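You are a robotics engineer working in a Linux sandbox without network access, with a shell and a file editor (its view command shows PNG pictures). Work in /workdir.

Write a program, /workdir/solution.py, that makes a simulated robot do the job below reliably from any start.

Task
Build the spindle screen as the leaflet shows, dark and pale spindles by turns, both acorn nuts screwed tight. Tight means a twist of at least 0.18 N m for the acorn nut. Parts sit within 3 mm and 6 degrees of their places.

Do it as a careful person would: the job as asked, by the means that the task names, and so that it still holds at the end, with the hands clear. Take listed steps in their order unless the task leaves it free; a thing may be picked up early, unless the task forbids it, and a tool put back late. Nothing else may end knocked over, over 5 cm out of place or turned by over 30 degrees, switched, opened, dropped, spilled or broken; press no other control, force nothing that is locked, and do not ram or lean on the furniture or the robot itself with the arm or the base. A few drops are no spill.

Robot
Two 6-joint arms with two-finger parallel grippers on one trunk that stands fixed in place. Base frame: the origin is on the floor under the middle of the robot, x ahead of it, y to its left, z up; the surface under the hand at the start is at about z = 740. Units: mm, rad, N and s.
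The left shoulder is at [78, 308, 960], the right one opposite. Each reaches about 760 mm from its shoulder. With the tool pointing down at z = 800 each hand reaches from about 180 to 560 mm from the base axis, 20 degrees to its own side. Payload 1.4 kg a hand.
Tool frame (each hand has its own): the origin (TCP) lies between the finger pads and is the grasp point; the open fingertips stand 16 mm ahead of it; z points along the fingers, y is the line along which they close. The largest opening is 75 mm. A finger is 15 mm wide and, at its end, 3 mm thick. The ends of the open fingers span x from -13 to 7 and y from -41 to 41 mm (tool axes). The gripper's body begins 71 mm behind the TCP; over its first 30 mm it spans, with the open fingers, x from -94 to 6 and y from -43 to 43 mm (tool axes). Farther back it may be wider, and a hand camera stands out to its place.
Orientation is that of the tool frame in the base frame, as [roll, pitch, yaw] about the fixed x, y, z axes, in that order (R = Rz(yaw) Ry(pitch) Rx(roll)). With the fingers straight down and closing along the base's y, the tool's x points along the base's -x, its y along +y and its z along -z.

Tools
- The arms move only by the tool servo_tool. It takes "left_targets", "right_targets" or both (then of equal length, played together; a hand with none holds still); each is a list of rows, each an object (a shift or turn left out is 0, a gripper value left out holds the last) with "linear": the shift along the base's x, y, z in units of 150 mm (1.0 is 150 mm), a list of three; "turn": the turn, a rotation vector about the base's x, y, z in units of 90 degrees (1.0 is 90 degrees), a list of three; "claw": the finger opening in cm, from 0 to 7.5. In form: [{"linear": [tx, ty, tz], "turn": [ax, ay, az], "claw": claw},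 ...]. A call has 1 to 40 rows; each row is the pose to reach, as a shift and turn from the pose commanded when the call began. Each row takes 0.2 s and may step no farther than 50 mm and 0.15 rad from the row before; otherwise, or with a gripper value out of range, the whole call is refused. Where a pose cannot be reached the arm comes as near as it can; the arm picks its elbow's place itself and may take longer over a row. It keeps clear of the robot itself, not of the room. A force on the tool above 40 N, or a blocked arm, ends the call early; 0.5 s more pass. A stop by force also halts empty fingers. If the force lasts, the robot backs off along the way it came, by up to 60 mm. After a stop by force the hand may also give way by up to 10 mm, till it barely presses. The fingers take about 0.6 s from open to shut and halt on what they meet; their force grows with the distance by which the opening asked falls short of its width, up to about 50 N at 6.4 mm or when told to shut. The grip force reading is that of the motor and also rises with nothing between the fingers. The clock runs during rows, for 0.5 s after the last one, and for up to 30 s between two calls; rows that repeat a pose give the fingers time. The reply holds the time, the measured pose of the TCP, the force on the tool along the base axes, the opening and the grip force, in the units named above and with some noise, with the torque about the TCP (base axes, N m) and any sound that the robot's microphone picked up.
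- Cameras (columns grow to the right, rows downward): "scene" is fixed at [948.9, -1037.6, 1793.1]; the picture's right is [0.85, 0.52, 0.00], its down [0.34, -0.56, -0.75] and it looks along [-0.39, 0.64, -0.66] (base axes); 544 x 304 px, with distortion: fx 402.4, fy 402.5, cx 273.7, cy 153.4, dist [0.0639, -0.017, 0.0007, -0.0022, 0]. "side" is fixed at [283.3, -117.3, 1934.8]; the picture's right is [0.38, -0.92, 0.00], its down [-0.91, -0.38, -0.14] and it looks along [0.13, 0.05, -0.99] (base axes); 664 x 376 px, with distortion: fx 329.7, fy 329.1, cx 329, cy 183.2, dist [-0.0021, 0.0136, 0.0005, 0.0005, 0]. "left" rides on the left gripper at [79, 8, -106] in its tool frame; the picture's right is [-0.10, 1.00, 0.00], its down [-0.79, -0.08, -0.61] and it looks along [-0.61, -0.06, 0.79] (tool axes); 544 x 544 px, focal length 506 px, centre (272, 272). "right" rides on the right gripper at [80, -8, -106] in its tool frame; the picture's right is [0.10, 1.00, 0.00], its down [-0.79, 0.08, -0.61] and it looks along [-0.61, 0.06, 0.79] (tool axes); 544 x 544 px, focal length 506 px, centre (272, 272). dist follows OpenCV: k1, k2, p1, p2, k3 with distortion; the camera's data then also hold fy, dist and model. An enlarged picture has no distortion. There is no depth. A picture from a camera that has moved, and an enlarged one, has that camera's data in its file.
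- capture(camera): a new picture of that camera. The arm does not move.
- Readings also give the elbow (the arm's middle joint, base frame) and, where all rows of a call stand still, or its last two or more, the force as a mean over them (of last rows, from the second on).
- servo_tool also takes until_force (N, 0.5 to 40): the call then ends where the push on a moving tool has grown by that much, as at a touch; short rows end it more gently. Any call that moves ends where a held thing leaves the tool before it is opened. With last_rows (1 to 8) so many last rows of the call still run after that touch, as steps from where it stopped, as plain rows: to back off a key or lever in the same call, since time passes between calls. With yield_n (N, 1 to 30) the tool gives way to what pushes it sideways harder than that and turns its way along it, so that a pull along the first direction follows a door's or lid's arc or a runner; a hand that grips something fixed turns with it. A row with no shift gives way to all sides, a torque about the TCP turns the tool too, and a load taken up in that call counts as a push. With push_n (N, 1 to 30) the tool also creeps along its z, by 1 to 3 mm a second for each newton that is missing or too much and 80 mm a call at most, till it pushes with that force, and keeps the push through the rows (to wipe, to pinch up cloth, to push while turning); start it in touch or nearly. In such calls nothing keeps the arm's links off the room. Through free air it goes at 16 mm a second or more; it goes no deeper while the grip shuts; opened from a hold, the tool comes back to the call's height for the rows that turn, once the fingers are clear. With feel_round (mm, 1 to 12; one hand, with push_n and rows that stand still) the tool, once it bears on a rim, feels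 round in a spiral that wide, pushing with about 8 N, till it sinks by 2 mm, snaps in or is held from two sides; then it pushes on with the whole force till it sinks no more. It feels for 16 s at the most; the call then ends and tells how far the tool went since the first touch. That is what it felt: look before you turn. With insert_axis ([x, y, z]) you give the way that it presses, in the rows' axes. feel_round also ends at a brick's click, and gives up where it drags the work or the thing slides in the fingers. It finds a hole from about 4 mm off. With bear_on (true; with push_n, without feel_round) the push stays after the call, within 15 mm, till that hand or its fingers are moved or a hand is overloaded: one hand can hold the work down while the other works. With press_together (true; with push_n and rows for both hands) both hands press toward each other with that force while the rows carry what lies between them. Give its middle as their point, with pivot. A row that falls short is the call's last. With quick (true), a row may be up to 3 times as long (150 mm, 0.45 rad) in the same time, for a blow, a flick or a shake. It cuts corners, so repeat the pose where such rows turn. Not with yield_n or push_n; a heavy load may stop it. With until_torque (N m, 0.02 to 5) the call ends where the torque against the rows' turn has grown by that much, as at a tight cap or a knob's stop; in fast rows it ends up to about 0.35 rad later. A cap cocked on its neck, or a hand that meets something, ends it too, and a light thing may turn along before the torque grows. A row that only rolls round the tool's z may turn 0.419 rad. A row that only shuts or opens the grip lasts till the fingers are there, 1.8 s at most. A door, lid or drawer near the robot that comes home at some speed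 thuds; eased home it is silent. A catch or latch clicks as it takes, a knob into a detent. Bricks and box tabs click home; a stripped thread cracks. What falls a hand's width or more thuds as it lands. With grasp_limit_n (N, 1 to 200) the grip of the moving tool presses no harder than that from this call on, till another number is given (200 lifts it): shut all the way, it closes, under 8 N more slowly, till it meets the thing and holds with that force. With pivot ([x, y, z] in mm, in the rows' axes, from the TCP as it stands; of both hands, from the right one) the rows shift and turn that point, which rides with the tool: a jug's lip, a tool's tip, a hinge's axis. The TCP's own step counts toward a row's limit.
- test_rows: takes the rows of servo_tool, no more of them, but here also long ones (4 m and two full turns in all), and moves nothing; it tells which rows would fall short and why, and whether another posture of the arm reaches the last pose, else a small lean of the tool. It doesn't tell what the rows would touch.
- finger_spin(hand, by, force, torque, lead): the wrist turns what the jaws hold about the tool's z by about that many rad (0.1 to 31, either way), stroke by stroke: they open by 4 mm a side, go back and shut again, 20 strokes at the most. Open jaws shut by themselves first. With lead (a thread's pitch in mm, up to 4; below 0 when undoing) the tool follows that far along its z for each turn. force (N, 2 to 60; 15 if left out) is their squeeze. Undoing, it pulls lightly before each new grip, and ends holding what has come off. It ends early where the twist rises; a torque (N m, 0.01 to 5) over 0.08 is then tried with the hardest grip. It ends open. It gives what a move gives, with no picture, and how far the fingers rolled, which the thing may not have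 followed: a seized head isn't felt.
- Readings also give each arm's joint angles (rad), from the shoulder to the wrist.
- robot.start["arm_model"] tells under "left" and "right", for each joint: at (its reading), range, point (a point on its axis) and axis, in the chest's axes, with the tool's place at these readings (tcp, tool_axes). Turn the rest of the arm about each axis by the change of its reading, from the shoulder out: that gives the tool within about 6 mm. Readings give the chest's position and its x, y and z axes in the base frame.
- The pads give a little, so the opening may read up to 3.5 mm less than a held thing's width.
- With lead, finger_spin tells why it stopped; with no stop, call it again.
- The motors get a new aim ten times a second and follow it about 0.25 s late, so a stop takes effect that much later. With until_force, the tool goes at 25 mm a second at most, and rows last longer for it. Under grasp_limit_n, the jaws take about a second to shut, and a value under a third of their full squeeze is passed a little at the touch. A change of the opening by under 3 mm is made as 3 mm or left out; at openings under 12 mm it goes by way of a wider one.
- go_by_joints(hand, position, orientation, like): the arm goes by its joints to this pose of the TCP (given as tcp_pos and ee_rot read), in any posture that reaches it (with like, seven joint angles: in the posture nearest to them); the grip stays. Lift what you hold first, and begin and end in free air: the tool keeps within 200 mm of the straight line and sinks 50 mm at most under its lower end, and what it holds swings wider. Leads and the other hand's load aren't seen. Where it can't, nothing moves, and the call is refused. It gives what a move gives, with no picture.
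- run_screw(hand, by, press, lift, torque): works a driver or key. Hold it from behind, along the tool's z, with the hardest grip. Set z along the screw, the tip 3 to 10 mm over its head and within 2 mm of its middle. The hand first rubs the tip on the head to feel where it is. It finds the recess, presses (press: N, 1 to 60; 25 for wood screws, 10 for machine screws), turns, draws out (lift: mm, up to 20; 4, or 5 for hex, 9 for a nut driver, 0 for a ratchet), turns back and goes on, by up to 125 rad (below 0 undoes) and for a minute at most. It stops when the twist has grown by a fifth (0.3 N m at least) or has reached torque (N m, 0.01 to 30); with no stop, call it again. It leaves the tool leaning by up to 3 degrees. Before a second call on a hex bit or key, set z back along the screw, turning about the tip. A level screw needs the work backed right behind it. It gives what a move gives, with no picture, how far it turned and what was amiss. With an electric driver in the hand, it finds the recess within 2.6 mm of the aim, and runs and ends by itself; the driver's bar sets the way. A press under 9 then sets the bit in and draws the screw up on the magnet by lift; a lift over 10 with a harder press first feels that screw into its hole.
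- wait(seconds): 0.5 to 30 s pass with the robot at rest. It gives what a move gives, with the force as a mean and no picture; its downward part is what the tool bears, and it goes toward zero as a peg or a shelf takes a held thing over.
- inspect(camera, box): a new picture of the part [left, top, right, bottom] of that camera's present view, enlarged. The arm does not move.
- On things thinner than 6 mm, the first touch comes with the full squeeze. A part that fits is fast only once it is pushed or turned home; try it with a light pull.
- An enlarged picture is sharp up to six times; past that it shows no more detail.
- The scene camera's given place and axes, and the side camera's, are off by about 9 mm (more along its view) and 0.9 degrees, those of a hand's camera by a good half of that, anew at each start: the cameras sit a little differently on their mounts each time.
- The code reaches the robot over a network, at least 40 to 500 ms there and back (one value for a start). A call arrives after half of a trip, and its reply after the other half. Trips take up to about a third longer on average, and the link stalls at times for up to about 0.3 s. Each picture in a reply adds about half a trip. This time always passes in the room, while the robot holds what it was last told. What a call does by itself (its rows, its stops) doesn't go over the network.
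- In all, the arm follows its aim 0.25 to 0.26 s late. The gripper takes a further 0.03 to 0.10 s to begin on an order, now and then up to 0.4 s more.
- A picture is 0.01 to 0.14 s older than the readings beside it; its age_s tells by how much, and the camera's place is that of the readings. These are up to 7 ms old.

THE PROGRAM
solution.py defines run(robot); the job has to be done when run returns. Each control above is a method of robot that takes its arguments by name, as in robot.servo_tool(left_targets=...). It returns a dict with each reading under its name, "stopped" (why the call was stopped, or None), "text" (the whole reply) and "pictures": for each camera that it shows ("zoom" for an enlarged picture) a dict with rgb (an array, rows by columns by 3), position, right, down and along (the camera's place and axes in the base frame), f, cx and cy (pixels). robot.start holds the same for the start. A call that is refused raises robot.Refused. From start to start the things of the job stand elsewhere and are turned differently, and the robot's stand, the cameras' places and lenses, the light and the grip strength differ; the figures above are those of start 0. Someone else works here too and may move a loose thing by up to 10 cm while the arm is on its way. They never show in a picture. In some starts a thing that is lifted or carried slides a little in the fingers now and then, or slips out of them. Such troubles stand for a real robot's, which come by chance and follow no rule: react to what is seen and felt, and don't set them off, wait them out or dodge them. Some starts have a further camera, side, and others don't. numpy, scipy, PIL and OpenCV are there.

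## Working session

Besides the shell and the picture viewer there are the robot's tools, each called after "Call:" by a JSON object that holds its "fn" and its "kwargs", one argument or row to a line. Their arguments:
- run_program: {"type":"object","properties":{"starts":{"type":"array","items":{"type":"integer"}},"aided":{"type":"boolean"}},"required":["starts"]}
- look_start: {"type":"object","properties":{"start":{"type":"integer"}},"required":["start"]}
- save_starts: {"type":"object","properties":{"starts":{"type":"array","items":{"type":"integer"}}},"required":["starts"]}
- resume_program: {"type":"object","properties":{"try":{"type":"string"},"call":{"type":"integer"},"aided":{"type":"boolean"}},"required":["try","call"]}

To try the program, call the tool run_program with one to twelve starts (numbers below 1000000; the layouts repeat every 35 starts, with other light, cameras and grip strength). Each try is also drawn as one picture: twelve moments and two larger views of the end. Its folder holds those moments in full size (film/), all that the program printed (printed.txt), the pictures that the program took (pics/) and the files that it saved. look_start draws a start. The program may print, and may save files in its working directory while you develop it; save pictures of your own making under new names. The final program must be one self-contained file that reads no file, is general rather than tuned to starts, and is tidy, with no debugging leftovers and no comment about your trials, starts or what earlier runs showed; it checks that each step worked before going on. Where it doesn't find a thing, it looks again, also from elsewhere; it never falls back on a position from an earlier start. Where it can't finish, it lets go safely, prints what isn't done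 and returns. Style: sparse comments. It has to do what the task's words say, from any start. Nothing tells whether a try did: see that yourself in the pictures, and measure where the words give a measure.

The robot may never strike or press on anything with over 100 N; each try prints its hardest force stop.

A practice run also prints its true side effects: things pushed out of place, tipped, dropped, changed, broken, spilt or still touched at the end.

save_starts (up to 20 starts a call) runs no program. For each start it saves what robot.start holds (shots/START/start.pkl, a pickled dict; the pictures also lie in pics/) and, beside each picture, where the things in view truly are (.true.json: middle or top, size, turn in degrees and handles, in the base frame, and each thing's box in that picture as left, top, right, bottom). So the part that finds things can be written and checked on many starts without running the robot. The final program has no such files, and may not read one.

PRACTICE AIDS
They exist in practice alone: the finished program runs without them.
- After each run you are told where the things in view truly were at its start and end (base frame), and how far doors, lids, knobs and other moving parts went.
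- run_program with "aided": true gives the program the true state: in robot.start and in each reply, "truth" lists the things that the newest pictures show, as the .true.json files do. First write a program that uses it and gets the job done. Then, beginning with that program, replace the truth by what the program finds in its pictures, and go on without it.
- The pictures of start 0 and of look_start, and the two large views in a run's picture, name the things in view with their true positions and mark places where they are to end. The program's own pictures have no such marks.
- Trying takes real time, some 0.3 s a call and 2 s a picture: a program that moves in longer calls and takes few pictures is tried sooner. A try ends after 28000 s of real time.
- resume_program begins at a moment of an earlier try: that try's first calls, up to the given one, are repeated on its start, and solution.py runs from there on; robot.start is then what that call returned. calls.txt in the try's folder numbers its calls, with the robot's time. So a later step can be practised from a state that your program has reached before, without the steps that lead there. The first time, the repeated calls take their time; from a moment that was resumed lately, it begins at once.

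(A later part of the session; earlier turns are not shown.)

Call:
{"fn": "run_program", "kwargs": {
  "starts": [1366,1370,1373,1376,1380,1381,1382,1385,1390,1395,1399,1416],
  "aided": false
}}

```text
start 1366: the program ran to its end; ended at 1723 s after 906 calls; force stops 0; side effects: none; picture: runs/042_start1366/film.png
truly, at the start (base frame, mm): screen plinth middle [601.0, -79.0, 843.0], turned 93.0 degrees; bobbin spindle middle [400.0, -259.0, 789.0], turned -83.0 degrees; ball spindle middle [532.0, 286.0, 789.0], turned -106.0 degrees; bobbin spindle middle [406.0, -309.0, 789.0], turned -83.0 degrees; ball spindle middle [546.0, 334.0, 789.0], turned -106.0 degrees; ball spindle middle [518.0, 238.0, 789.0], turned -106.0 degrees; bobbin spindle middle [411.0, -359.0, 789.0], turned -83.0 degrees; ball spindle middle [504.0, 190.0, 789.0], turned -106.0 degrees; bobbin spindle middle [417.0, -408.0, 789.0], turned -83.0 degrees; ball spindle middle [592.0, 294.0, 789.0], turned -106.0 degrees; ball spindle middle [578.0, 246.0, 789.0], turned -106.0 degrees; bobbin spindle middle [463.0, -327.0, 789.0], turned -83.0 degrees; ball spindle middle [564.0, 198.0, 789.0], turned -106.0 degrees; bobbin spindle middle [469.0, -377.0, 789.0], turned -83.0 degrees; pierced rail middle [398.0, 74.0, 751.0], turned -88.0 degrees; inlaid rail middle [336.0, -10.0, 751.0], turned -87.0 degrees
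truly, at the end (base frame, mm): screen plinth middle [382.0, 66.0, 843.0], turned 96.0 degrees; bobbin spindle middle [390.0, -18.0, 803.0], turned -83.0 degrees; ball spindle middle [394.0, -60.0, 803.0], turned -158.0 degrees; bobbin spindle middle [378.0, 107.0, 883.0], turned -24.0 degrees; ball spindle middle [382.0, 65.0, 883.0], turned -174.0 degrees; ball spindle middle [373.0, 148.0, 883.0], turned -99.0 degrees; bobbin spindle middle [382.0, 66.0, 803.0], turned 5.0 degrees; ball spindle middle [369.0, 191.0, 803.0], turned -129.0 degrees; bobbin spindle middle [386.0, 24.0, 883.0], turned -10.0 degrees; ball spindle middle [386.0, 24.0, 803.0], turned -144.0 degrees; ball spindle middle [377.0, 107.0, 803.0], turned -145.0 degrees; bobbin spindle middle [374.0, 149.0, 803.0], turned 6.0 degrees; ball spindle middle [389.0, -18.0, 883.0], turned -86.0 degrees; bobbin spindle middle [394.0, -60.0, 883.0], turned -24.0 degrees; pierced rail middle [382.0, 65.0, 843.0], turned -85.0 degrees; inlaid rail middle [381.0, 65.0, 923.0], turned -84.0 degrees
The screen is built and both nuts are tight.

start 1370: the program ran to its end; ended at 1595 s after 837 calls; force stops 0; side effects: none; picture: runs/042_start1370/film.png
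truly, at the start (base frame, mm): screen plinth middle [583.0, -4.0, 843.0], turned -97.0 degrees; bobbin spindle middle [495.0, -313.0, 789.0], turned -75.0 degrees; ball spindle middle [515.0, 393.0, 789.0], turned -76.0 degrees; bobbin spindle middle [509.0, -361.0, 789.0], turned -75.0 degrees; ball spindle middle [503.0, 442.0, 789.0], turned -76.0 degrees; ball spindle middle [528.0, 345.0, 789.0], turned -76.0 degrees; bobbin spindle middle [522.0, -410.0, 789.0], turned -75.0 degrees; ball spindle middle [540.0, 296.0, 789.0], turned -76.0 degrees; bobbin spindle middle [535.0, -458.0, 789.0], turned -75.0 degrees; ball spindle middle [563.0, 431.0, 789.0], turned -76.0 degrees; ball spindle middle [575.0, 382.0, 789.0], turned -76.0 degrees; bobbin spindle middle [568.0, -371.0, 789.0], turned -75.0 degrees; ball spindle middle [587.0, 334.0, 789.0], turned -76.0 degrees; bobbin spindle middle [582.0, -419.0, 789.0], turned -75.0 degrees; pierced rail middle [439.0, 40.0, 751.0], turned -88.0 degrees; inlaid rail middle [342.0, 58.0, 751.0], turned -89.0 degrees
truly, at the end (base frame, mm): screen plinth middle [437.0, -13.0, 843.0], turned -90.0 degrees; bobbin spindle middle [437.0, -97.0, 803.0], turned -75.0 degrees; ball spindle middle [437.0, 30.0, 803.0], turned -120.0 degrees; bobbin spindle middle [437.0, 29.0, 883.0], turned -14.0 degrees; ball spindle middle [437.0, 113.0, 803.0], turned 165.0 degrees; ball spindle middle [437.0, -97.0, 883.0], turned -77.0 degrees; bobbin spindle middle [437.0, -139.0, 883.0], turned -14.0 degrees; ball spindle middle [437.0, -138.0, 803.0], turned -135.0 degrees; bobbin spindle middle [437.0, -55.0, 883.0], turned -29.0 degrees; ball spindle middle [437.0, -55.0, 803.0], turned -135.0 degrees; ball spindle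 middle [437.0, 71.0, 883.0], turned -90.0 degrees; bobbin spindle middle [437.0, 71.0, 803.0], turned 17.0 degrees; ball spindle middle [437.0, -13.0, 883.0], turned -150.0 degrees; bobbin spindle middle [437.0, 113.0, 883.0], turned -15.0 degrees; pierced rail middle [437.0, -13.0, 843.0], turned -90.0 degrees; inlaid rail middle [437.0, -13.0, 923.0], turned -90.0 degrees
The screen is built and both nuts are tight.

start 1373: the program ran to its end; ended at 1602 s after 884 calls; force stops 0; side effects: none; picture: runs/042_start1373/film.png
truly, at the start (base frame, mm): screen plinth middle [600.0, -35.0, 843.0], turned 77.0 degrees; bobbin spindle middle [550.0, -336.0, 789.0], turned -123.0 degrees; ball spindle middle [526.0, 362.0, 789.0], turned -107.0 degrees; bobbin spindle middle [523.0, -378.0, 789.0], turned -123.0 degrees; ball spindle middle [540.0, 410.0, 789.0], turned -107.0 degrees; ball spindle middle [512.0, 314.0, 789.0], turned -107.0 degrees; bobbin spindle middle [496.0, -420.0, 789.0], turned -123.0 degrees; ball spindle middle [497.0, 266.0, 789.0], turned -107.0 degrees; bobbin spindle middle [469.0, -462.0, 789.0], turned -123.0 degrees; ball spindle middle [586.0, 370.0, 789.0], turned -107.0 degrees; ball spindle middle [572.0, 323.0, 789.0], turned -107.0 degrees; bobbin spindle middle [556.0, -429.0, 789.0], turned -123.0 degrees; ball spindle middle [557.0, 275.0, 789.0], turned -107.0 degrees; bobbin spindle middle [528.0, -471.0, 789.0], turned -123.0 degrees; pierced rail middle [430.0, -79.0, 751.0], turned 87.0 degrees; inlaid rail middle [342.0, -70.0, 751.0], turned -96.0 degrees
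truly, at the end (base frame, mm): screen plinth middle [384.0, -58.0, 843.0], turned 89.0 degrees; bobbin spindle middle [385.0, -17.0, 883.0], turned -75.0 degrees; ball spindle middle [383.0, -143.0, 883.0], turned -125.0 degrees; bobbin spindle middle [383.0, -101.0, 883.0], turned -91.0 degrees; ball spindle middle [383.0, -59.0, 883.0], turned 162.0 degrees; ball spindle middle [383.0, -185.0, 803.0], turned -164.0 degrees; bobbin spindle middle [384.0, -59.0, 803.0], turned -31.0 degrees; ball spindle middle [386.0, 68.0, 803.0], turned -136.0 degrees; bobbin spindle middle [382.0, -185.0, 883.0], turned -60.0 degrees; ball spindle middle [385.0, 25.0, 883.0], turned 180.0 degrees; ball spindle middle [385.0, -17.0, 803.0], turned -152.0 degrees; bobbin spindle middle [386.0, 25.0, 803.0], turned -31.0 degrees; ball spindle middle [384.0, -100.0, 803.0], turned -151.0 degrees; bobbin spindle middle [383.0, -143.0, 803.0], turned -102.0 degrees; pierced rail middle [384.0, -58.0, 843.0], turned 89.0 degrees; inlaid rail middle [384.0, -58.0, 923.0], turned -91.0 degrees
The screen is built and both nuts are tight.

start 1376: the program ran to its end; ended at 1257 s after 623 calls; force stops 0; side effects: none; picture: runs/042_start1376/film.png
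truly, at the start (base frame, mm): screen plinth middle [509.0, -22.0, 843.0], turned -92.0 degrees; bobbin spindle middle [488.0, -289.0, 789.0], turned -102.0 degrees; ball spindle middle [387.0, 366.0, 789.0], turned -106.0 degrees; bobbin spindle middle [477.0, -338.0, 789.0], turned -102.0 degrees; ball spindle middle [401.0, 414.0, 789.0], turned -106.0 degrees; ball spindle middle [373.0, 318.0, 789.0], turned -106.0 degrees; bobbin spindle middle [467.0, -387.0, 789.0], turned -102.0 degrees; ball spindle middle [359.0, 270.0, 789.0], turned -106.0 degrees; bobbin spindle middle [456.0, -436.0, 789.0], turned -102.0 degrees; ball spindle middle [447.0, 374.0, 789.0], turned -106.0 degrees; ball spindle middle [433.0, 326.0, 789.0], turned -106.0 degrees; bobbin spindle middle [526.0, -374.0, 789.0], turned -102.0 degrees; ball spindle middle [419.0, 278.0, 789.0], turned -106.0 degrees; bobbin spindle middle [515.0, -423.0, 789.0], turned -102.0 degrees; pierced rail middle [279.0, -60.0, 751.0], turned -78.0 degrees; inlaid rail middle [180.0, -16.0, 751.0], turned 93.0 degrees
truly, at the end (base frame, mm): screen plinth middle [414.0, -15.0, 843.0], turned -90.0 degrees; bobbin spindle middle [414.0, -15.0, 803.0], turned -31.0 degrees; ball spindle middle [414.0, 27.0, 803.0], turned -150.0 degrees; bobbin spindle middle [414.0, 26.0, 883.0], turned -44.0 degrees; ball spindle middle [414.0, -100.0, 883.0], turned 164.0 degrees; ball spindle middle [414.0, -57.0, 803.0], turned -150.0 degrees; bobbin spindle middle [414.0, -99.0, 803.0], turned -89.0 degrees; ball spindle middle [414.0, -141.0, 803.0], turned -163.0 degrees; bobbin spindle middle [414.0, -58.0, 883.0], turned -59.0 degrees; ball spindle middle [414.0, 69.0, 883.0], turned -118.0 degrees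; ball spindle middle [414.0, -16.0, 883.0], turned -180.0 degrees; bobbin spindle middle [415.0, -142.0, 883.0], turned -46.0 degrees; ball spindle middle [414.0, 111.0, 803.0], turned -133.0 degrees; bobbin spindle middle [414.0, 69.0, 803.0], turned -14.0 degrees; pierced rail middle [414.0, -15.0, 843.0], turned -90.0 degrees; inlaid rail middle [180.0, -16.0, 751.0], turned 93.0 degrees
Trouble: the hand was stopped at the inlaid rail.
Trouble: the hand was stopped at the inlaid rail.
Trouble: the hand was stopped at the inlaid rail.
Trouble: the hand was stopped at the inlaid rail.
Trouble: the hand was stopped at the inlaid rail.
Trouble: the hand was stopped at the inlaid rail.
Trouble: the hand was stopped at the inlaid rail.
Stopped at the inlaid rail: the hand was stopped at the inlaid rail. Not done: the inlaid rail, the first nut, the second nut, tightening the nuts, checking the screen, clearing the hands.

start 1380: the program ran to its end; ended at 1606 s after 878 calls; force stops 0; side effects: none; picture: runs/042_start1380/film.png
truly, at the start (base frame, mm): screen plinth middle [605.0, 77.0, 843.0], turned 178.0 degrees; bobbin spindle middle [541.0, -178.0, 789.0], turned -103.0 degrees; ball spindle middle [516.0, 293.0, 789.0], turned -94.0 degrees; bobbin spindle middle [530.0, -226.0, 789.0], turned -103.0 degrees; ball spindle middle [519.0, 343.0, 789.0], turned -94.0 degrees; ball spindle middle [512.0, 243.0, 789.0], turned -94.0 degrees; bobbin spindle middle [519.0, -275.0, 789.0], turned -103.0 degrees; ball spindle middle [509.0, 193.0, 789.0], turned -94.0 degrees; bobbin spindle middle [508.0, -324.0, 789.0], turned -103.0 degrees; ball spindle middle [572.0, 314.0, 789.0], turned -94.0 degrees; ball spindle middle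 [569.0, 264.0, 789.0], turned -94.0 degrees; bobbin spindle middle [578.0, -263.0, 789.0], turned -103.0 degrees; ball spindle middle [566.0, 214.0, 789.0], turned -94.0 degrees; bobbin spindle middle [567.0, -312.0, 789.0], turned -103.0 degrees; pierced rail middle [229.0, 80.0, 751.0], turned -91.0 degrees; inlaid rail middle [286.0, 71.0, 751.0], turned -88.0 degrees
truly, at the end (base frame, mm): screen plinth middle [395.0, -65.0, 843.0], turned -90.0 degrees; bobbin spindle middle [395.0, -23.0, 883.0], turned -74.0 degrees; ball spindle middle [396.0, 62.0, 803.0], turned -150.0 degrees; bobbin spindle middle [395.0, -191.0, 883.0], turned -61.0 degrees; ball spindle middle [395.0, -107.0, 803.0], turned -150.0 degrees; ball spindle middle [394.0, -191.0, 803.0], turned -151.0 degrees; bobbin spindle middle [396.0, 19.0, 803.0], turned -31.0 degrees; ball spindle middle [395.0, -65.0, 883.0], turned -148.0 degrees; bobbin spindle middle [396.0, 61.0, 884.0], turned -30.0 degrees; ball spindle middle [395.0, -148.0, 883.0], turned -105.0 degrees; ball spindle middle [396.0, -23.0, 803.0], turned -135.0 degrees; bobbin spindle middle [395.0, -65.0, 803.0], turned -107.0 degrees; ball spindle middle [396.0, 20.0, 883.0], turned -165.0 degrees; bobbin spindle middle [394.0, -149.0, 803.0], turned -106.0 degrees; pierced rail middle [395.0, -64.0, 843.0], turned -90.0 degrees; inlaid rail middle [396.0, -65.0, 923.0], turned -90.0 degrees
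The screen is built and both nuts are tight.

start 1381: the program ran to its end; ended at 1778 s after 955 calls; force stops 0; side effects: none; picture: runs/042_start1381/film.png
truly, at the start (base frame, mm): screen plinth middle [543.0, 7.0, 843.0], turned -172.0 degrees; bobbin spindle middle [457.0, -274.0, 789.0], turned -69.0 degrees; ball spindle middle [375.0, 281.0, 789.0], turned -99.0 degrees; bobbin spindle middle [475.0, -321.0, 789.0], turned -69.0 degrees; ball spindle middle [383.0, 331.0, 789.0], turned -99.0 degrees; ball spindle middle [367.0, 232.0, 789.0], turned -99.0 degrees; bobbin spindle middle [494.0, -367.0, 789.0], turned -69.0 degrees; ball spindle middle [359.0, 182.0, 789.0], turned -99.0 degrees; bobbin spindle middle [512.0, -414.0, 789.0], turned -69.0 degrees; ball spindle middle [433.0, 297.0, 789.0], turned -99.0 degrees; ball spindle middle [425.0, 248.0, 789.0], turned -99.0 degrees; bobbin spindle middle [536.0, -324.0, 789.0], turned -69.0 degrees; ball spindle middle [417.0, 199.0, 789.0], turned -99.0 degrees; bobbin spindle middle [554.0, -371.0, 789.0], turned -69.0 degrees; pierced rail middle [209.0, 161.0, 751.0], turned 90.0 degrees; inlaid rail middle [222.0, -281.0, 751.0], turned -101.0 degrees
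truly, at the end (base frame, mm): screen plinth middle [347.0, -90.0, 843.0], turned -101.0 degrees; bobbin spindle middle [330.0, -172.0, 803.0], turned -85.0 degrees; ball spindle middle [346.0, -90.0, 883.0], turned -176.0 degrees; bobbin spindle middle [354.0, -49.0, 883.0], turned -27.0 degrees; ball spindle middle [322.0, -214.0, 803.0], turned -176.0 degrees; ball spindle middle [355.0, -48.0, 803.0], turned -147.0 degrees; bobbin spindle middle [322.0, -213.0, 883.0], turned -22.0 degrees; ball spindle middle [339.0, -131.0, 803.0], turned -131.0 degrees; bobbin spindle middle [338.0, -131.0, 883.0], turned -28.0 degrees; ball spindle middle [363.0, -7.0, 883.0], turned -117.0 degrees; ball spindle middle [371.0, 34.0, 803.0], turned -131.0 degrees; bobbin spindle middle [363.0, -7.0, 803.0], turned 2.0 degrees; ball spindle middle [330.0, -173.0, 883.0], turned -162.0 degrees; bobbin spindle middle [371.0, 33.0, 883.0], turned 1.0 degrees; pierced rail middle [347.0, -90.0, 843.0], turned 79.0 degrees; inlaid rail middle [346.0, -90.0, 923.0], turned -101.0 degrees
Trouble: the pierced rail is not where it was.
The screen is built and both nuts are tight.

start 1382: the program ran to its end; ended at 1894 s after 908 calls; force stops 0; side effects: none; picture: runs/042_start1382/film.png
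truly, at the start (base frame, mm): screen plinth middle [447.0, 110.0, 843.0], turned 96.0 degrees; bobbin spindle middle [369.0, -226.0, 789.0], turned -61.0 degrees; ball spindle middle [432.0, 520.0, 789.0], turned -113.0 degrees; bobbin spindle middle [393.0, -270.0, 789.0], turned -61.0 degrees; ball spindle middle [451.0, 566.0, 789.0], turned -113.0 degrees; ball spindle middle [413.0, 474.0, 789.0], turned -113.0 degrees; bobbin spindle middle [417.0, -314.0, 789.0], turned -61.0 degrees; ball spindle middle [394.0, 428.0, 789.0], turned -113.0 degrees; bobbin spindle middle [442.0, -357.0, 789.0], turned -61.0 degrees; ball spindle middle [492.0, 522.0, 789.0], turned -113.0 degrees; ball spindle middle [473.0, 476.0, 789.0], turned -113.0 degrees; bobbin spindle middle [453.0, -265.0, 789.0], turned -61.0 degrees; ball spindle middle [454.0, 430.0, 789.0], turned -113.0 degrees; bobbin spindle middle [478.0, -309.0, 789.0], turned -61.0 degrees; pierced rail middle [282.0, 33.0, 751.0], turned -86.0 degrees; inlaid rail middle [213.0, 88.0, 751.0], turned 90.0 degrees
truly, at the end (base frame, mm): screen plinth middle [379.0, 74.0, 843.0], turned 89.0 degrees; bobbin spindle middle [378.0, -10.0, 803.0], turned -18.0 degrees; ball spindle middle [380.0, 158.0, 883.0], turned -136.0 degrees; bobbin spindle middle [381.0, 158.0, 803.0], turned -61.0 degrees; ball spindle middle [379.0, 74.0, 883.0], turned 137.0 degrees; ball spindle middle [380.0, 116.0, 803.0], turned -166.0 degrees; bobbin spindle middle [380.0, 200.0, 883.0], turned -4.0 degrees; ball spindle middle [377.0, -52.0, 803.0], turned 164.0 degrees; bobbin spindle middle [380.0, 116.0, 883.0], turned -17.0 degrees; ball spindle middle [377.0, -10.0, 883.0], turned 148.0 degrees; ball spindle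 middle [378.0, 32.0, 803.0], turned 179.0 degrees; bobbin spindle middle [378.0, 32.0, 883.0], turned -18.0 degrees; ball spindle middle [381.0, 200.0, 803.0], turned -151.0 degrees; bobbin spindle middle [377.0, -52.0, 883.0], turned -15.0 degrees; pierced rail middle [379.0, 74.0, 843.0], turned -91.0 degrees; inlaid rail middle [378.0, 74.0, 923.0], turned 89.0 degrees
Trouble: the inlaid rail is not where it was.
Trouble: the nut has been moved.
The screen is built and both nuts are tight.

start 1385: the program ran to its end; ended at 1890 s after 840 calls; force stops 0; side effects: none; picture: runs/042_start1385/film.png
truly, at the start (base frame, mm): screen plinth middle [550.0, -55.0, 843.0], turned -94.0 degrees; bobbin spindle middle [497.0, -341.0, 789.0], turned -108.0 degrees; ball spindle middle [412.0, 292.0, 789.0], turned -76.0 degrees; bobbin spindle middle [481.0, -389.0, 789.0], turned -108.0 degrees; ball spindle middle [400.0, 340.0, 789.0], turned -76.0 degrees; ball spindle middle [424.0, 243.0, 789.0], turned -76.0 degrees; bobbin spindle middle [465.0, -436.0, 789.0], turned -108.0 degrees; ball spindle middle [437.0, 195.0, 789.0], turned -76.0 degrees; bobbin spindle middle [449.0, -484.0, 789.0], turned -108.0 degrees; ball spindle middle [459.0, 330.0, 789.0], turned -76.0 degrees; ball spindle middle [472.0, 281.0, 789.0], turned -76.0 degrees; bobbin spindle middle [525.0, -430.0, 789.0], turned -108.0 degrees; ball spindle middle [484.0, 233.0, 789.0], turned -76.0 degrees; bobbin spindle middle [509.0, -477.0, 789.0], turned -108.0 degrees; pierced rail middle [409.0, -104.0, 751.0], turned -88.0 degrees; inlaid rail middle [313.0, 23.0, 751.0], turned -93.0 degrees
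truly, at the end (base frame, mm): screen plinth middle [397.0, -78.0, 843.0], turned -97.0 degrees; bobbin spindle middle [397.0, -77.0, 803.0], turned -36.0 degrees; ball spindle middle [383.0, -203.0, 803.0], turned -143.0 degrees; bobbin spindle middle [393.0, -119.0, 883.0], turned -67.0 degrees; ball spindle middle [397.0, -78.0, 883.0], turned -171.0 degrees; ball spindle middle [388.0, -161.0, 883.0], turned -142.0 degrees; bobbin spindle middle [388.0, -161.0, 803.0], turned -96.0 degrees; ball spindle middle [411.0, 48.0, 803.0], turned -96.0 degrees; bobbin spindle middle [401.0, -36.0, 883.0], turned -50.0 degrees; ball spindle middle [402.0, -36.0, 803.0], turned -127.0 degrees; ball spindle middle [393.0, -120.0, 803.0], turned -127.0 degrees; bobbin spindle middle [407.0, 6.0, 803.0], turned -22.0 degrees; ball spindle middle [407.0, 6.0, 883.0], turned -66.0 degrees; bobbin spindle middle [383.0, -203.0, 883.0], turned -51.0 degrees; pierced rail middle [397.0, -78.0, 843.0], turned -96.0 degrees; inlaid rail middle [397.0, -77.0, 923.0], turned -96.0 degrees
The screen is built and both nuts are tight.

start 1390: the program ran to its end; ended at 1469 s after 837 calls; force stops 0; side effects: none; picture: runs/042_start1390/film.png
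truly, at the start (base frame, mm): screen plinth middle [497.0, -68.0, 843.0], turned -83.0 degrees; bobbin spindle middle [523.0, -367.0, 789.0], turned -83.0 degrees; ball spindle middle [505.0, 296.0, 789.0], turned -91.0 degrees; bobbin spindle middle [529.0, -417.0, 789.0], turned -83.0 degrees; ball spindle middle [506.0, 346.0, 789.0], turned -91.0 degrees; ball spindle middle [505.0, 246.0, 789.0], turned -91.0 degrees; bobbin spindle middle [535.0, -466.0, 789.0], turned -83.0 degrees; ball spindle middle [504.0, 196.0, 789.0], turned -91.0 degrees; bobbin spindle middle [541.0, -516.0, 789.0], turned -83.0 degrees; ball spindle middle [561.0, 320.0, 789.0], turned -91.0 degrees; ball spindle middle [560.0, 270.0, 789.0], turned -91.0 degrees; bobbin spindle middle [586.0, -435.0, 789.0], turned -83.0 degrees; ball spindle middle [559.0, 220.0, 789.0], turned -91.0 degrees; bobbin spindle middle [592.0, -484.0, 789.0], turned -83.0 degrees; pierced rail middle [395.0, -50.0, 751.0], turned -90.0 degrees; inlaid rail middle [341.0, -136.0, 751.0], turned -91.0 degrees
truly, at the end (base frame, mm): screen plinth middle [400.0, -59.0, 843.0], turned -90.0 degrees; bobbin spindle middle [400.0, -143.0, 803.0], turned -73.0 degrees; ball spindle middle [401.0, -185.0, 803.0], turned -150.0 degrees; bobbin spindle middle [400.0, 25.0, 803.0], turned 1.0 degrees; ball spindle middle [400.0, 25.0, 883.0], turned -164.0 degrees; ball spindle middle [401.0, -143.0, 883.0], turned -90.0 degrees; bobbin spindle middle [401.0, -186.0, 883.0], turned 17.0 degrees; ball spindle middle [399.0, 67.0, 803.0], turned -91.0 degrees; bobbin spindle middle [399.0, 66.0, 883.0], turned 17.0 degrees; ball spindle middle [400.0, -17.0, 803.0], turned -135.0 degrees; ball spindle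 middle [401.0, -101.0, 803.0], turned -135.0 degrees; bobbin spindle middle [400.0, -102.0, 883.0], turned -44.0 degrees; ball spindle middle [400.0, -59.0, 883.0], turned -137.0 degrees; bobbin spindle middle [400.0, -17.0, 883.0], turned -17.0 degrees; pierced rail middle [400.0, -59.0, 843.0], turned -90.0 degrees; inlaid rail middle [400.0, -60.0, 923.0], turned -90.0 degrees
The screen is built and both nuts are tight.

start 1395: the program ran to its end; ended at 1753 s after 949 calls; force stops 0; side effects: none; picture: runs/042_start1395/film.png
truly, at the start (base frame, mm): screen plinth middle [558.0, -91.0, 843.0], turned 98.0 degrees; bobbin spindle middle [505.0, -350.0, 789.0], turned -93.0 degrees; ball spindle middle [464.0, 279.0, 789.0], turned -97.0 degrees; bobbin spindle middle [503.0, -400.0, 789.0], turned -93.0 degrees; ball spindle middle [470.0, 329.0, 789.0], turned -97.0 degrees; ball spindle middle [458.0, 230.0, 789.0], turned -97.0 degrees; bobbin spindle middle [501.0, -450.0, 789.0], turned -93.0 degrees; ball spindle middle [452.0, 180.0, 789.0], turned -97.0 degrees; bobbin spindle middle [499.0, -499.0, 789.0], turned -93.0 degrees; ball spindle middle [522.0, 297.0, 789.0], turned -97.0 degrees; ball spindle middle [515.0, 248.0, 789.0], turned -97.0 degrees; bobbin spindle middle [557.0, -427.0, 789.0], turned -93.0 degrees; ball spindle middle [509.0, 198.0, 789.0], turned -97.0 degrees; bobbin spindle middle [555.0, -477.0, 789.0], turned -93.0 degrees; pierced rail middle [409.0, -144.0, 751.0], turned -92.0 degrees; inlaid rail middle [294.0, -294.0, 751.0], turned -92.0 degrees
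truly, at the end (base frame, mm): screen plinth middle [374.0, -84.0, 843.0], turned 85.0 degrees; bobbin spindle middle [362.0, -209.0, 883.0], turned -50.0 degrees; ball spindle middle [378.0, -43.0, 803.0], turned -140.0 degrees; bobbin spindle middle [384.0, 41.0, 883.0], turned -5.0 degrees; ball spindle middle [384.0, 41.0, 803.0], turned -158.0 degrees; ball spindle middle [363.0, -210.0, 803.0], turned -156.0 degrees; bobbin spindle middle [366.0, -168.0, 803.0], turned -78.0 degrees; ball spindle middle [366.0, -168.0, 883.0], turned -81.0 degrees; bobbin spindle middle [377.0, -42.0, 883.0], turned -32.0 degrees; ball spindle middle [381.0, 0.0, 883.0], turned -170.0 degrees; ball spindle middle [370.0, -126.0, 803.0], turned -140.0 degrees; bobbin spindle middle [381.0, 0.0, 803.0], turned -4.0 degrees; ball spindle middle [374.0, -85.0, 883.0], turned -171.0 degrees; bobbin spindle middle [373.0, -85.0, 803.0], turned -6.0 degrees; pierced rail middle [374.0, -84.0, 843.0], turned -95.0 degrees; inlaid rail middle [373.0, -84.0, 923.0], turned -95.0 degrees
Trouble: the hand was stopped at the nut.
Trouble: the hand was stopped at the nut.
The screen is built and both nuts are tight.

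start 1399: the program ran to its end; ended at 1622 s after 867 calls; force stops 0; side effects: none; picture: runs/042_start1399/film.png
truly, at the start (base frame, mm): screen plinth middle [585.0, -79.0, 843.0], turned -84.0 degrees; bobbin spindle middle [457.0, -367.0, 789.0], turned -88.0 degrees; ball spindle middle [440.0, 292.0, 789.0], turned -87.0 degrees; bobbin spindle middle [459.0, -417.0, 789.0], turned -88.0 degrees; ball spindle middle [438.0, 342.0, 789.0], turned -87.0 degrees; ball spindle middle [443.0, 242.0, 789.0], turned -87.0 degrees; bobbin spindle middle [460.0, -467.0, 789.0], turned -88.0 degrees; ball spindle middle [445.0, 192.0, 789.0], turned -87.0 degrees; bobbin spindle middle [462.0, -517.0, 789.0], turned -88.0 degrees; ball spindle middle [494.0, 319.0, 789.0], turned -87.0 degrees; ball spindle middle [496.0, 269.0, 789.0], turned -87.0 degrees; bobbin spindle middle [514.0, -440.0, 789.0], turned -88.0 degrees; ball spindle middle [499.0, 219.0, 789.0], turned -87.0 degrees; bobbin spindle middle [516.0, -490.0, 789.0], turned -88.0 degrees; pierced rail middle [430.0, -134.0, 751.0], turned -97.0 degrees; inlaid rail middle [351.0, -61.0, 751.0], turned -91.0 degrees
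truly, at the end (base frame, mm): screen plinth middle [383.0, -74.0, 843.0], turned -91.0 degrees; bobbin spindle middle [383.0, -74.0, 803.0], turned 0.0 degrees; ball spindle middle [384.0, -32.0, 803.0], turned -135.0 degrees; bobbin spindle middle [385.0, 10.0, 803.0], turned -4.0 degrees; ball spindle middle [383.0, -73.0, 883.0], turned -164.0 degrees; ball spindle middle [381.0, -200.0, 803.0], turned -136.0 degrees; bobbin spindle middle [385.0, 52.0, 883.0], turned 14.0 degrees; ball spindle middle [381.0, -158.0, 883.0], turned -106.0 degrees; bobbin spindle middle [381.0, -199.0, 883.0], turned -12.0 degrees; ball spindle middle [385.0, 52.0, 803.0], turned -135.0 degrees; ball spindle middle [385.0, 11.0, 883.0], turned -165.0 degrees; bobbin spindle middle [382.0, -116.0, 883.0], turned -46.0 degrees; ball spindle middle [382.0, -116.0, 803.0], turned -136.0 degrees; bobbin spindle middle [384.0, -31.0, 883.0], turned -13.0 degrees; pierced rail middle [383.0, -74.0, 843.0], turned -91.0 degrees; inlaid rail middle [383.0, -74.0, 923.0], turned -91.0 degrees
The screen is built and both nuts are tight.

start 1416: the program ran to its end; ended at 1774 s after 928 calls; force stops 0; side effects: none; picture: runs/042_start1416/film.png
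truly, at the start (base frame, mm): screen plinth middle [543.0, 7.0, 843.0], turned -172.0 degrees; bobbin spindle middle [457.0, -274.0, 789.0], turned -69.0 degrees; ball spindle middle [375.0, 281.0, 789.0], turned -99.0 degrees; bobbin spindle middle [475.0, -321.0, 789.0], turned -69.0 degrees; ball spindle middle [383.0, 331.0, 789.0], turned -99.0 degrees; ball spindle middle [367.0, 232.0, 789.0], turned -99.0 degrees; bobbin spindle middle [494.0, -367.0, 789.0], turned -69.0 degrees; ball spindle middle [359.0, 182.0, 789.0], turned -99.0 degrees; bobbin spindle middle [512.0, -414.0, 789.0], turned -69.0 degrees; ball spindle middle [433.0, 297.0, 789.0], turned -99.0 degrees; ball spindle middle [425.0, 248.0, 789.0], turned -99.0 degrees; bobbin spindle middle [536.0, -324.0, 789.0], turned -69.0 degrees; ball spindle middle [417.0, 199.0, 789.0], turned -99.0 degrees; bobbin spindle middle [554.0, -371.0, 789.0], turned -69.0 degrees; pierced rail middle [209.0, 161.0, 751.0], turned 90.0 degrees; inlaid rail middle [222.0, -281.0, 751.0], turned -101.0 degrees
truly, at the end (base frame, mm): screen plinth middle [354.0, -91.0, 843.0], turned -101.0 degrees; bobbin spindle middle [339.0, -174.0, 803.0], turned -84.0 degrees; ball spindle middle [353.0, -91.0, 883.0], turned -158.0 degrees; bobbin spindle middle [362.0, -50.0, 883.0], turned -27.0 degrees; ball spindle middle [331.0, -215.0, 803.0], turned -175.0 degrees; ball spindle middle [361.0, -50.0, 803.0], turned -147.0 degrees; bobbin spindle middle [330.0, -215.0, 883.0], turned -25.0 degrees; ball spindle middle [347.0, -133.0, 803.0], turned -133.0 degrees; bobbin spindle middle [346.0, -132.0, 883.0], turned -27.0 degrees; ball spindle middle [369.0, -9.0, 883.0], turned -115.0 degrees; ball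 spindle middle [377.0, 32.0, 803.0], turned -131.0 degrees; bobbin spindle middle [370.0, -9.0, 803.0], turned 2.0 degrees; ball spindle middle [338.0, -174.0, 883.0], turned -163.0 degrees; bobbin spindle middle [376.0, 32.0, 883.0], turned 3.0 degrees; pierced rail middle [354.0, -92.0, 843.0], turned 79.0 degrees; inlaid rail middle [354.0, -91.0, 923.0], turned -101.0 degrees
Trouble: the pierced rail is not where it was.
The screen is built and both nuts are tight.
```

```bash
cd /workdir; cmp solution.py dev/clean_041.py && echo same; tail -75 runs/042_start1376/calls.txt | cut -c1-120 | paste - - -; ls runs/042_start1376/pics/*.png | sed 's/.*\///' | sort -n | tail -24 | xargs; ls runs | tail -15 | xargs
```

```text
same
549 1026.4 s servo_tool	550 1028.8 s servo_tool	551 1029.1 s capture
552 1037.1 s servo_tool	553 1039.5 s servo_tool	554 1045.3 s servo_tool
555 1050.9 s servo_tool	556 1051.2 s capture	557 1052.9 s servo_tool
558 1053.2 s capture	559 1054.5 s servo_tool	560 1060.6 s servo_tool
561 1066.2 s servo_tool	562 1067.2 s servo_tool	563 1073.0 s servo_tool
564 1075.4 s servo_tool	565 1075.6 s capture	566 1076.1 s inspect
567 1078.2 s inspect	568 1080.1 s servo_tool	569 1080.4 s capture
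570 1086.3 s servo_tool	571 1087.7 s servo_tool	572 1089.2 s servo_tool
573 1089.6 s capture	574 1095.5 s servo_tool	575 1095.8 s capture
576 1103.0 s servo_tool	577 1104.8 s servo_tool	578 1109.1 s servo_tool
579 1109.4 s capture	580 1111.1 s servo_tool	581 1111.4 s capture
582 1112.8 s servo_tool	583 1119.0 s servo_tool	584 1123.3 s servo_tool
585 1129.0 s servo_tool	586 1131.5 s servo_tool	587 1131.7 s capture
588 1140.1 s servo_tool	589 1142.5 s servo_tool	590 1148.3 s servo_tool
591 1153.9 s servo_tool	592 1154.2 s capture	593 1155.9 s servo_tool
594 1156.2 s capture	595 1157.5 s servo_tool	596 1163.5 s servo_tool
597 1168.1 s servo_tool	598 1173.8 s servo_tool	599 1176.2 s servo_tool
600 1176.5 s capture	601 1184.7 s servo_tool	602 1187.2 s servo_tool
603 1193.1 s servo_tool	604 1198.7 s servo_tool	605 1198.9 s capture
606 1200.9 s servo_tool	607 1201.1 s capture	608 1202.5 s servo_tool
609 1208.4 s servo_tool	610 1213.2 s servo_tool	611 1218.9 s servo_tool
612 1221.3 s servo_tool	613 1221.6 s capture	614 1229.6 s servo_tool
615 1232.0 s servo_tool	616 1237.8 s servo_tool	617 1243.3 s servo_tool
618 1243.6 s capture	619 1245.4 s servo_tool	620 1245.6 s capture
621 1247.0 s servo_tool	622 1253.0 s servo_tool	623 1257.2 s servo_tool
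583_left.png 590_right.png 596_left.png 598_left.png 604_right.png 610_left.png 612_left.png 619_right.png 620_zoom.png 621_zoom.png 623_right.png 627_left.png 629_right.png 634_left.png 636_left.png 642_right.png 647_left.png 649_left.png 656_right.png 661_left.png 663_left.png 669_right.png 675_left.png 677_left.png
040_start1356 040_start1359 040_start1363 042_start1366 042_start1370 042_start1373 042_start1376 042_start1380 042_start1381 042_start1382 042_start1385 042_start1390 042_start1395 042_start1399 042_start1416
```

View /workdir/runs/042_start1376/film.png

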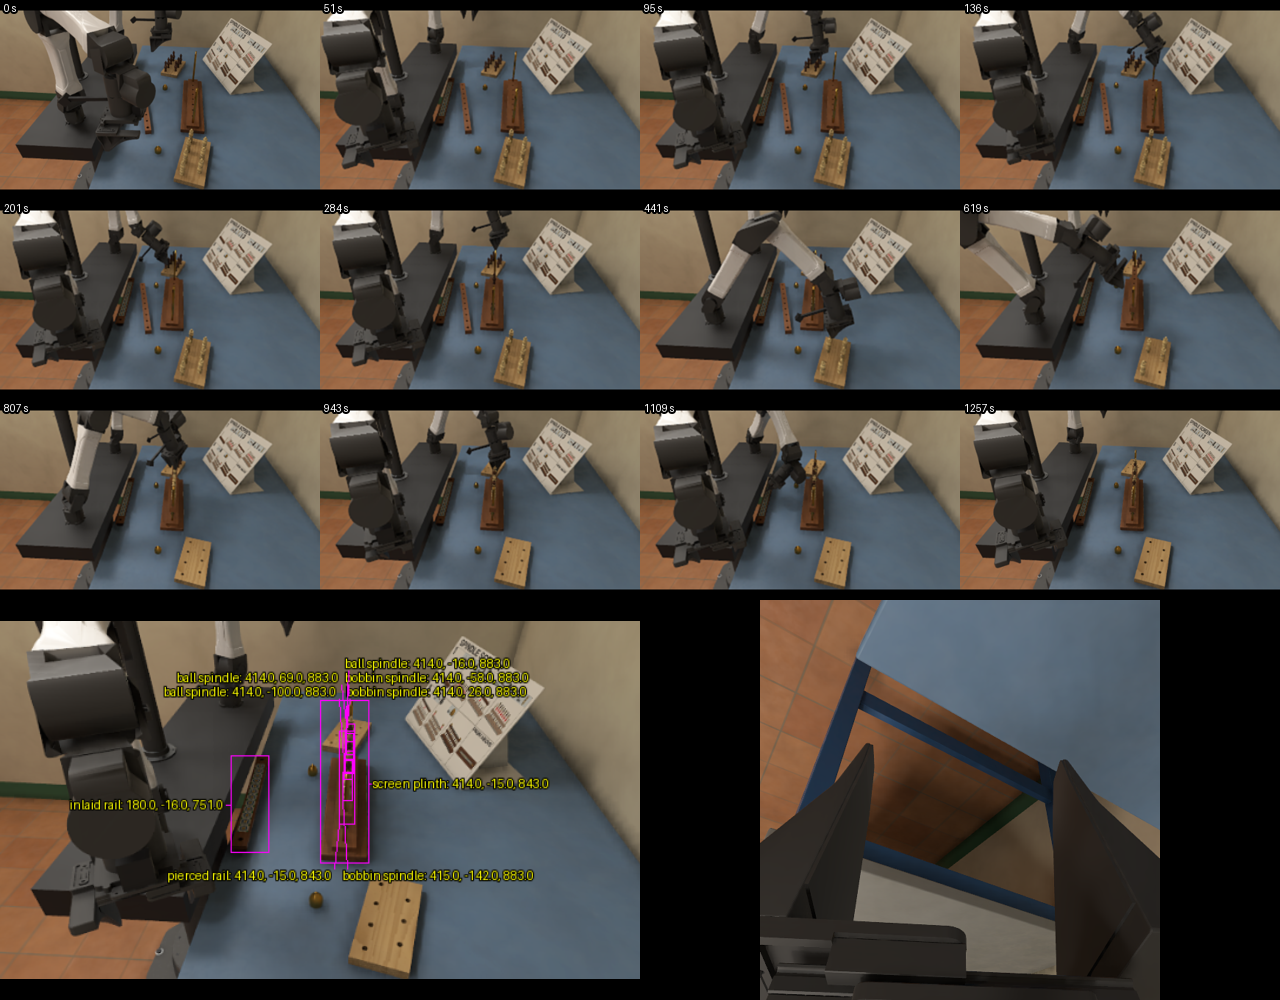

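```bash
cd /workdir; cmp solution.py dev/clean_041.py && echo same; wc -l solution.py; ls; ls dev
```

```text
same
2355 solution.py
dev
pics
runs
shots
solution.py
start0
tools_mont.py
__pycache__
basic.py
build.sh
calib.py
calib2.py
clean.py
clean_028.py
clean_030.py
clean_036.py
clean_038.py
clean_041.py
final.py
findstat.py
full.py
geo.py
kin.py
lay.pkl
main.py
mock.py
ov.py
replay.py
show.py
src
src_030
src_036
src_038
src_041
stats.py
stress.py
t_1305.py
t_miss.py
t_side.py
t_side2.py
util.py
wrap.py
```

```bash
cd /workdir; ls runs | tail -15; cat runs/042_start1376/printed.txt | tail -30; wc -l runs/042_start1376/calls.txt; sed -n 495,640p runs/042_start1376/calls.txt | cut -c1-220
```

```text
040_start1356
040_start1359
040_start1363
042_start1366
042_start1370
042_start1373
042_start1376
042_start1380
042_start1381
042_start1382
042_start1385
042_start1390
042_start1395
042_start1399
042_start1416
Trouble: the hand was stopped at the inlaid rail.
Trouble: the hand was stopped at the inlaid rail.
Trouble: the hand was stopped at the inlaid rail.
Trouble: the hand was stopped at the inlaid rail.
Trouble: the hand was stopped at the inlaid rail.
Trouble: the hand was stopped at the inlaid rail.
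Trouble: the hand was stopped at the inlaid rail.
Stopped at the inlaid rail: the hand was stopped at the inlaid rail. Not done: the inlaid rail, the first nut, the second nut, tightening the nuts, checking the screen, clearing the hands.
623 runs/042_start1376/calls.txt
495 901.9 s servo_tool
496 902.2 s capture
497 908.6 s servo_tool
498 911.4 s servo_tool
499 911.6 s capture
500 913.6 s servo_tool
501 913.9 s capture
502 915.4 s servo_tool
503 916.6 s servo_tool
504 917.8 s servo_tool
505 919.1 s servo_tool
506 919.4 s capture
507 920.9 s servo_tool
508 922.1 s servo_tool
509 923.5 s servo_tool
510 929.2 s servo_tool
511 931.6 s servo_tool
512 931.9 s capture
513 933.8 s servo_tool
514 935.0 s servo_tool
515 935.3 s capture
516 936.8 s servo_tool
517 937.9 s servo_tool
518 939.1 s servo_tool
519 940.5 s servo_tool
520 941.7 s servo_tool
521 943.1 s servo_tool
522 945.1 s servo_tool
523 945.4 s capture
524 949.1 s servo_tool
525 950.7 s servo_tool
526 951.0 s capture
527 955.0 s servo_tool
528 960.1 s servo_tool
529 960.4 s capture
530 962.1 s servo_tool
531 962.4 s capture
532 963.7 s servo_tool
533 969.7 s servo_tool
534 975.0 s servo_tool
535 980.6 s servo_tool
536 983.0 s servo_tool
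537 984.5 s servo_tool
538 984.7 s capture
539 992.6 s servo_tool
540 995.0 s servo_tool
541 1000.9 s servo_tool
542 1006.4 s servo_tool
543 1006.7 s capture
544 1008.4 s servo_tool
545 1008.7 s capture
546 1010.0 s servo_tool
547 1016.0 s servo_tool
548 1020.8 s servo_tool
549 1026.4 s servo_tool
550 1028.8 s servo_tool
551 1029.1 s capture
552 1037.1 s servo_tool
553 1039.5 s servo_tool
554 1045.3 s servo_tool
555 1050.9 s servo_tool
556 1051.2 s capture
557 1052.9 s servo_tool
558 1053.2 s capture
559 1054.5 s servo_tool
560 1060.6 s servo_tool
561 1066.2 s servo_tool
562 1067.2 s servo_tool
563 1073.0 s servo_tool
564 1075.4 s servo_tool
565 1075.6 s capture
566 1076.1 s inspect
567 1078.2 s inspect
568 1080.1 s servo_tool
569 1080.4 s capture
570 1086.3 s servo_tool
571 1087.7 s servo_tool
572 1089.2 s servo_tool
573 1089.6 s capture
574 1095.5 s servo_tool
575 1095.8 s capture
576 1103.0 s servo_tool
577 1104.8 s servo_tool
578 1109.1 s servo_tool
579 1109.4 s capture
580 1111.1 s servo_tool
581 1111.4 s capture
582 1112.8 s servo_tool
583 1119.0 s servo_tool
584 1123.3 s servo_tool
585 1129.0 s servo_tool
586 1131.5 s servo_tool
587 1131.7 s capture
588 1140.1 s servo_tool
589 1142.5 s servo_tool
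590 1148.3 s servo_tool
591 1153.9 s servo_tool
592 1154.2 s capture
593 1155.9 s servo_tool
594 1156.2 s capture
595 1157.5 s servo_tool
596 1163.5 s servo_tool
597 1168.1 s servo_tool
598 1173.8 s servo_tool
599 1176.2 s servo_tool
600 1176.5 s capture
601 1184.7 s servo_tool
602 1187.2 s servo_tool
603 1193.1 s servo_tool
604 1198.7 s servo_tool
605 1198.9 s capture
606 1200.9 s servo_tool
607 1201.1 s capture
608 1202.5 s servo_tool
609 1208.4 s servo_tool
610 1213.2 s servo_tool
611 1218.9 s servo_tool
612 1221.3 s servo_tool
613 1221.6 s capture
614 1229.6 s servo_tool
615 1232.0 s servo_tool
616 1237.8 s servo_tool
617 1243.3 s servo_tool
618 1243.6 s capture
619 1245.4 s servo_tool
620 1245.6 s capture
621 1247.0 s servo_tool
622 1253.0 s servo_tool
623 1257.2 s servo_tool
```

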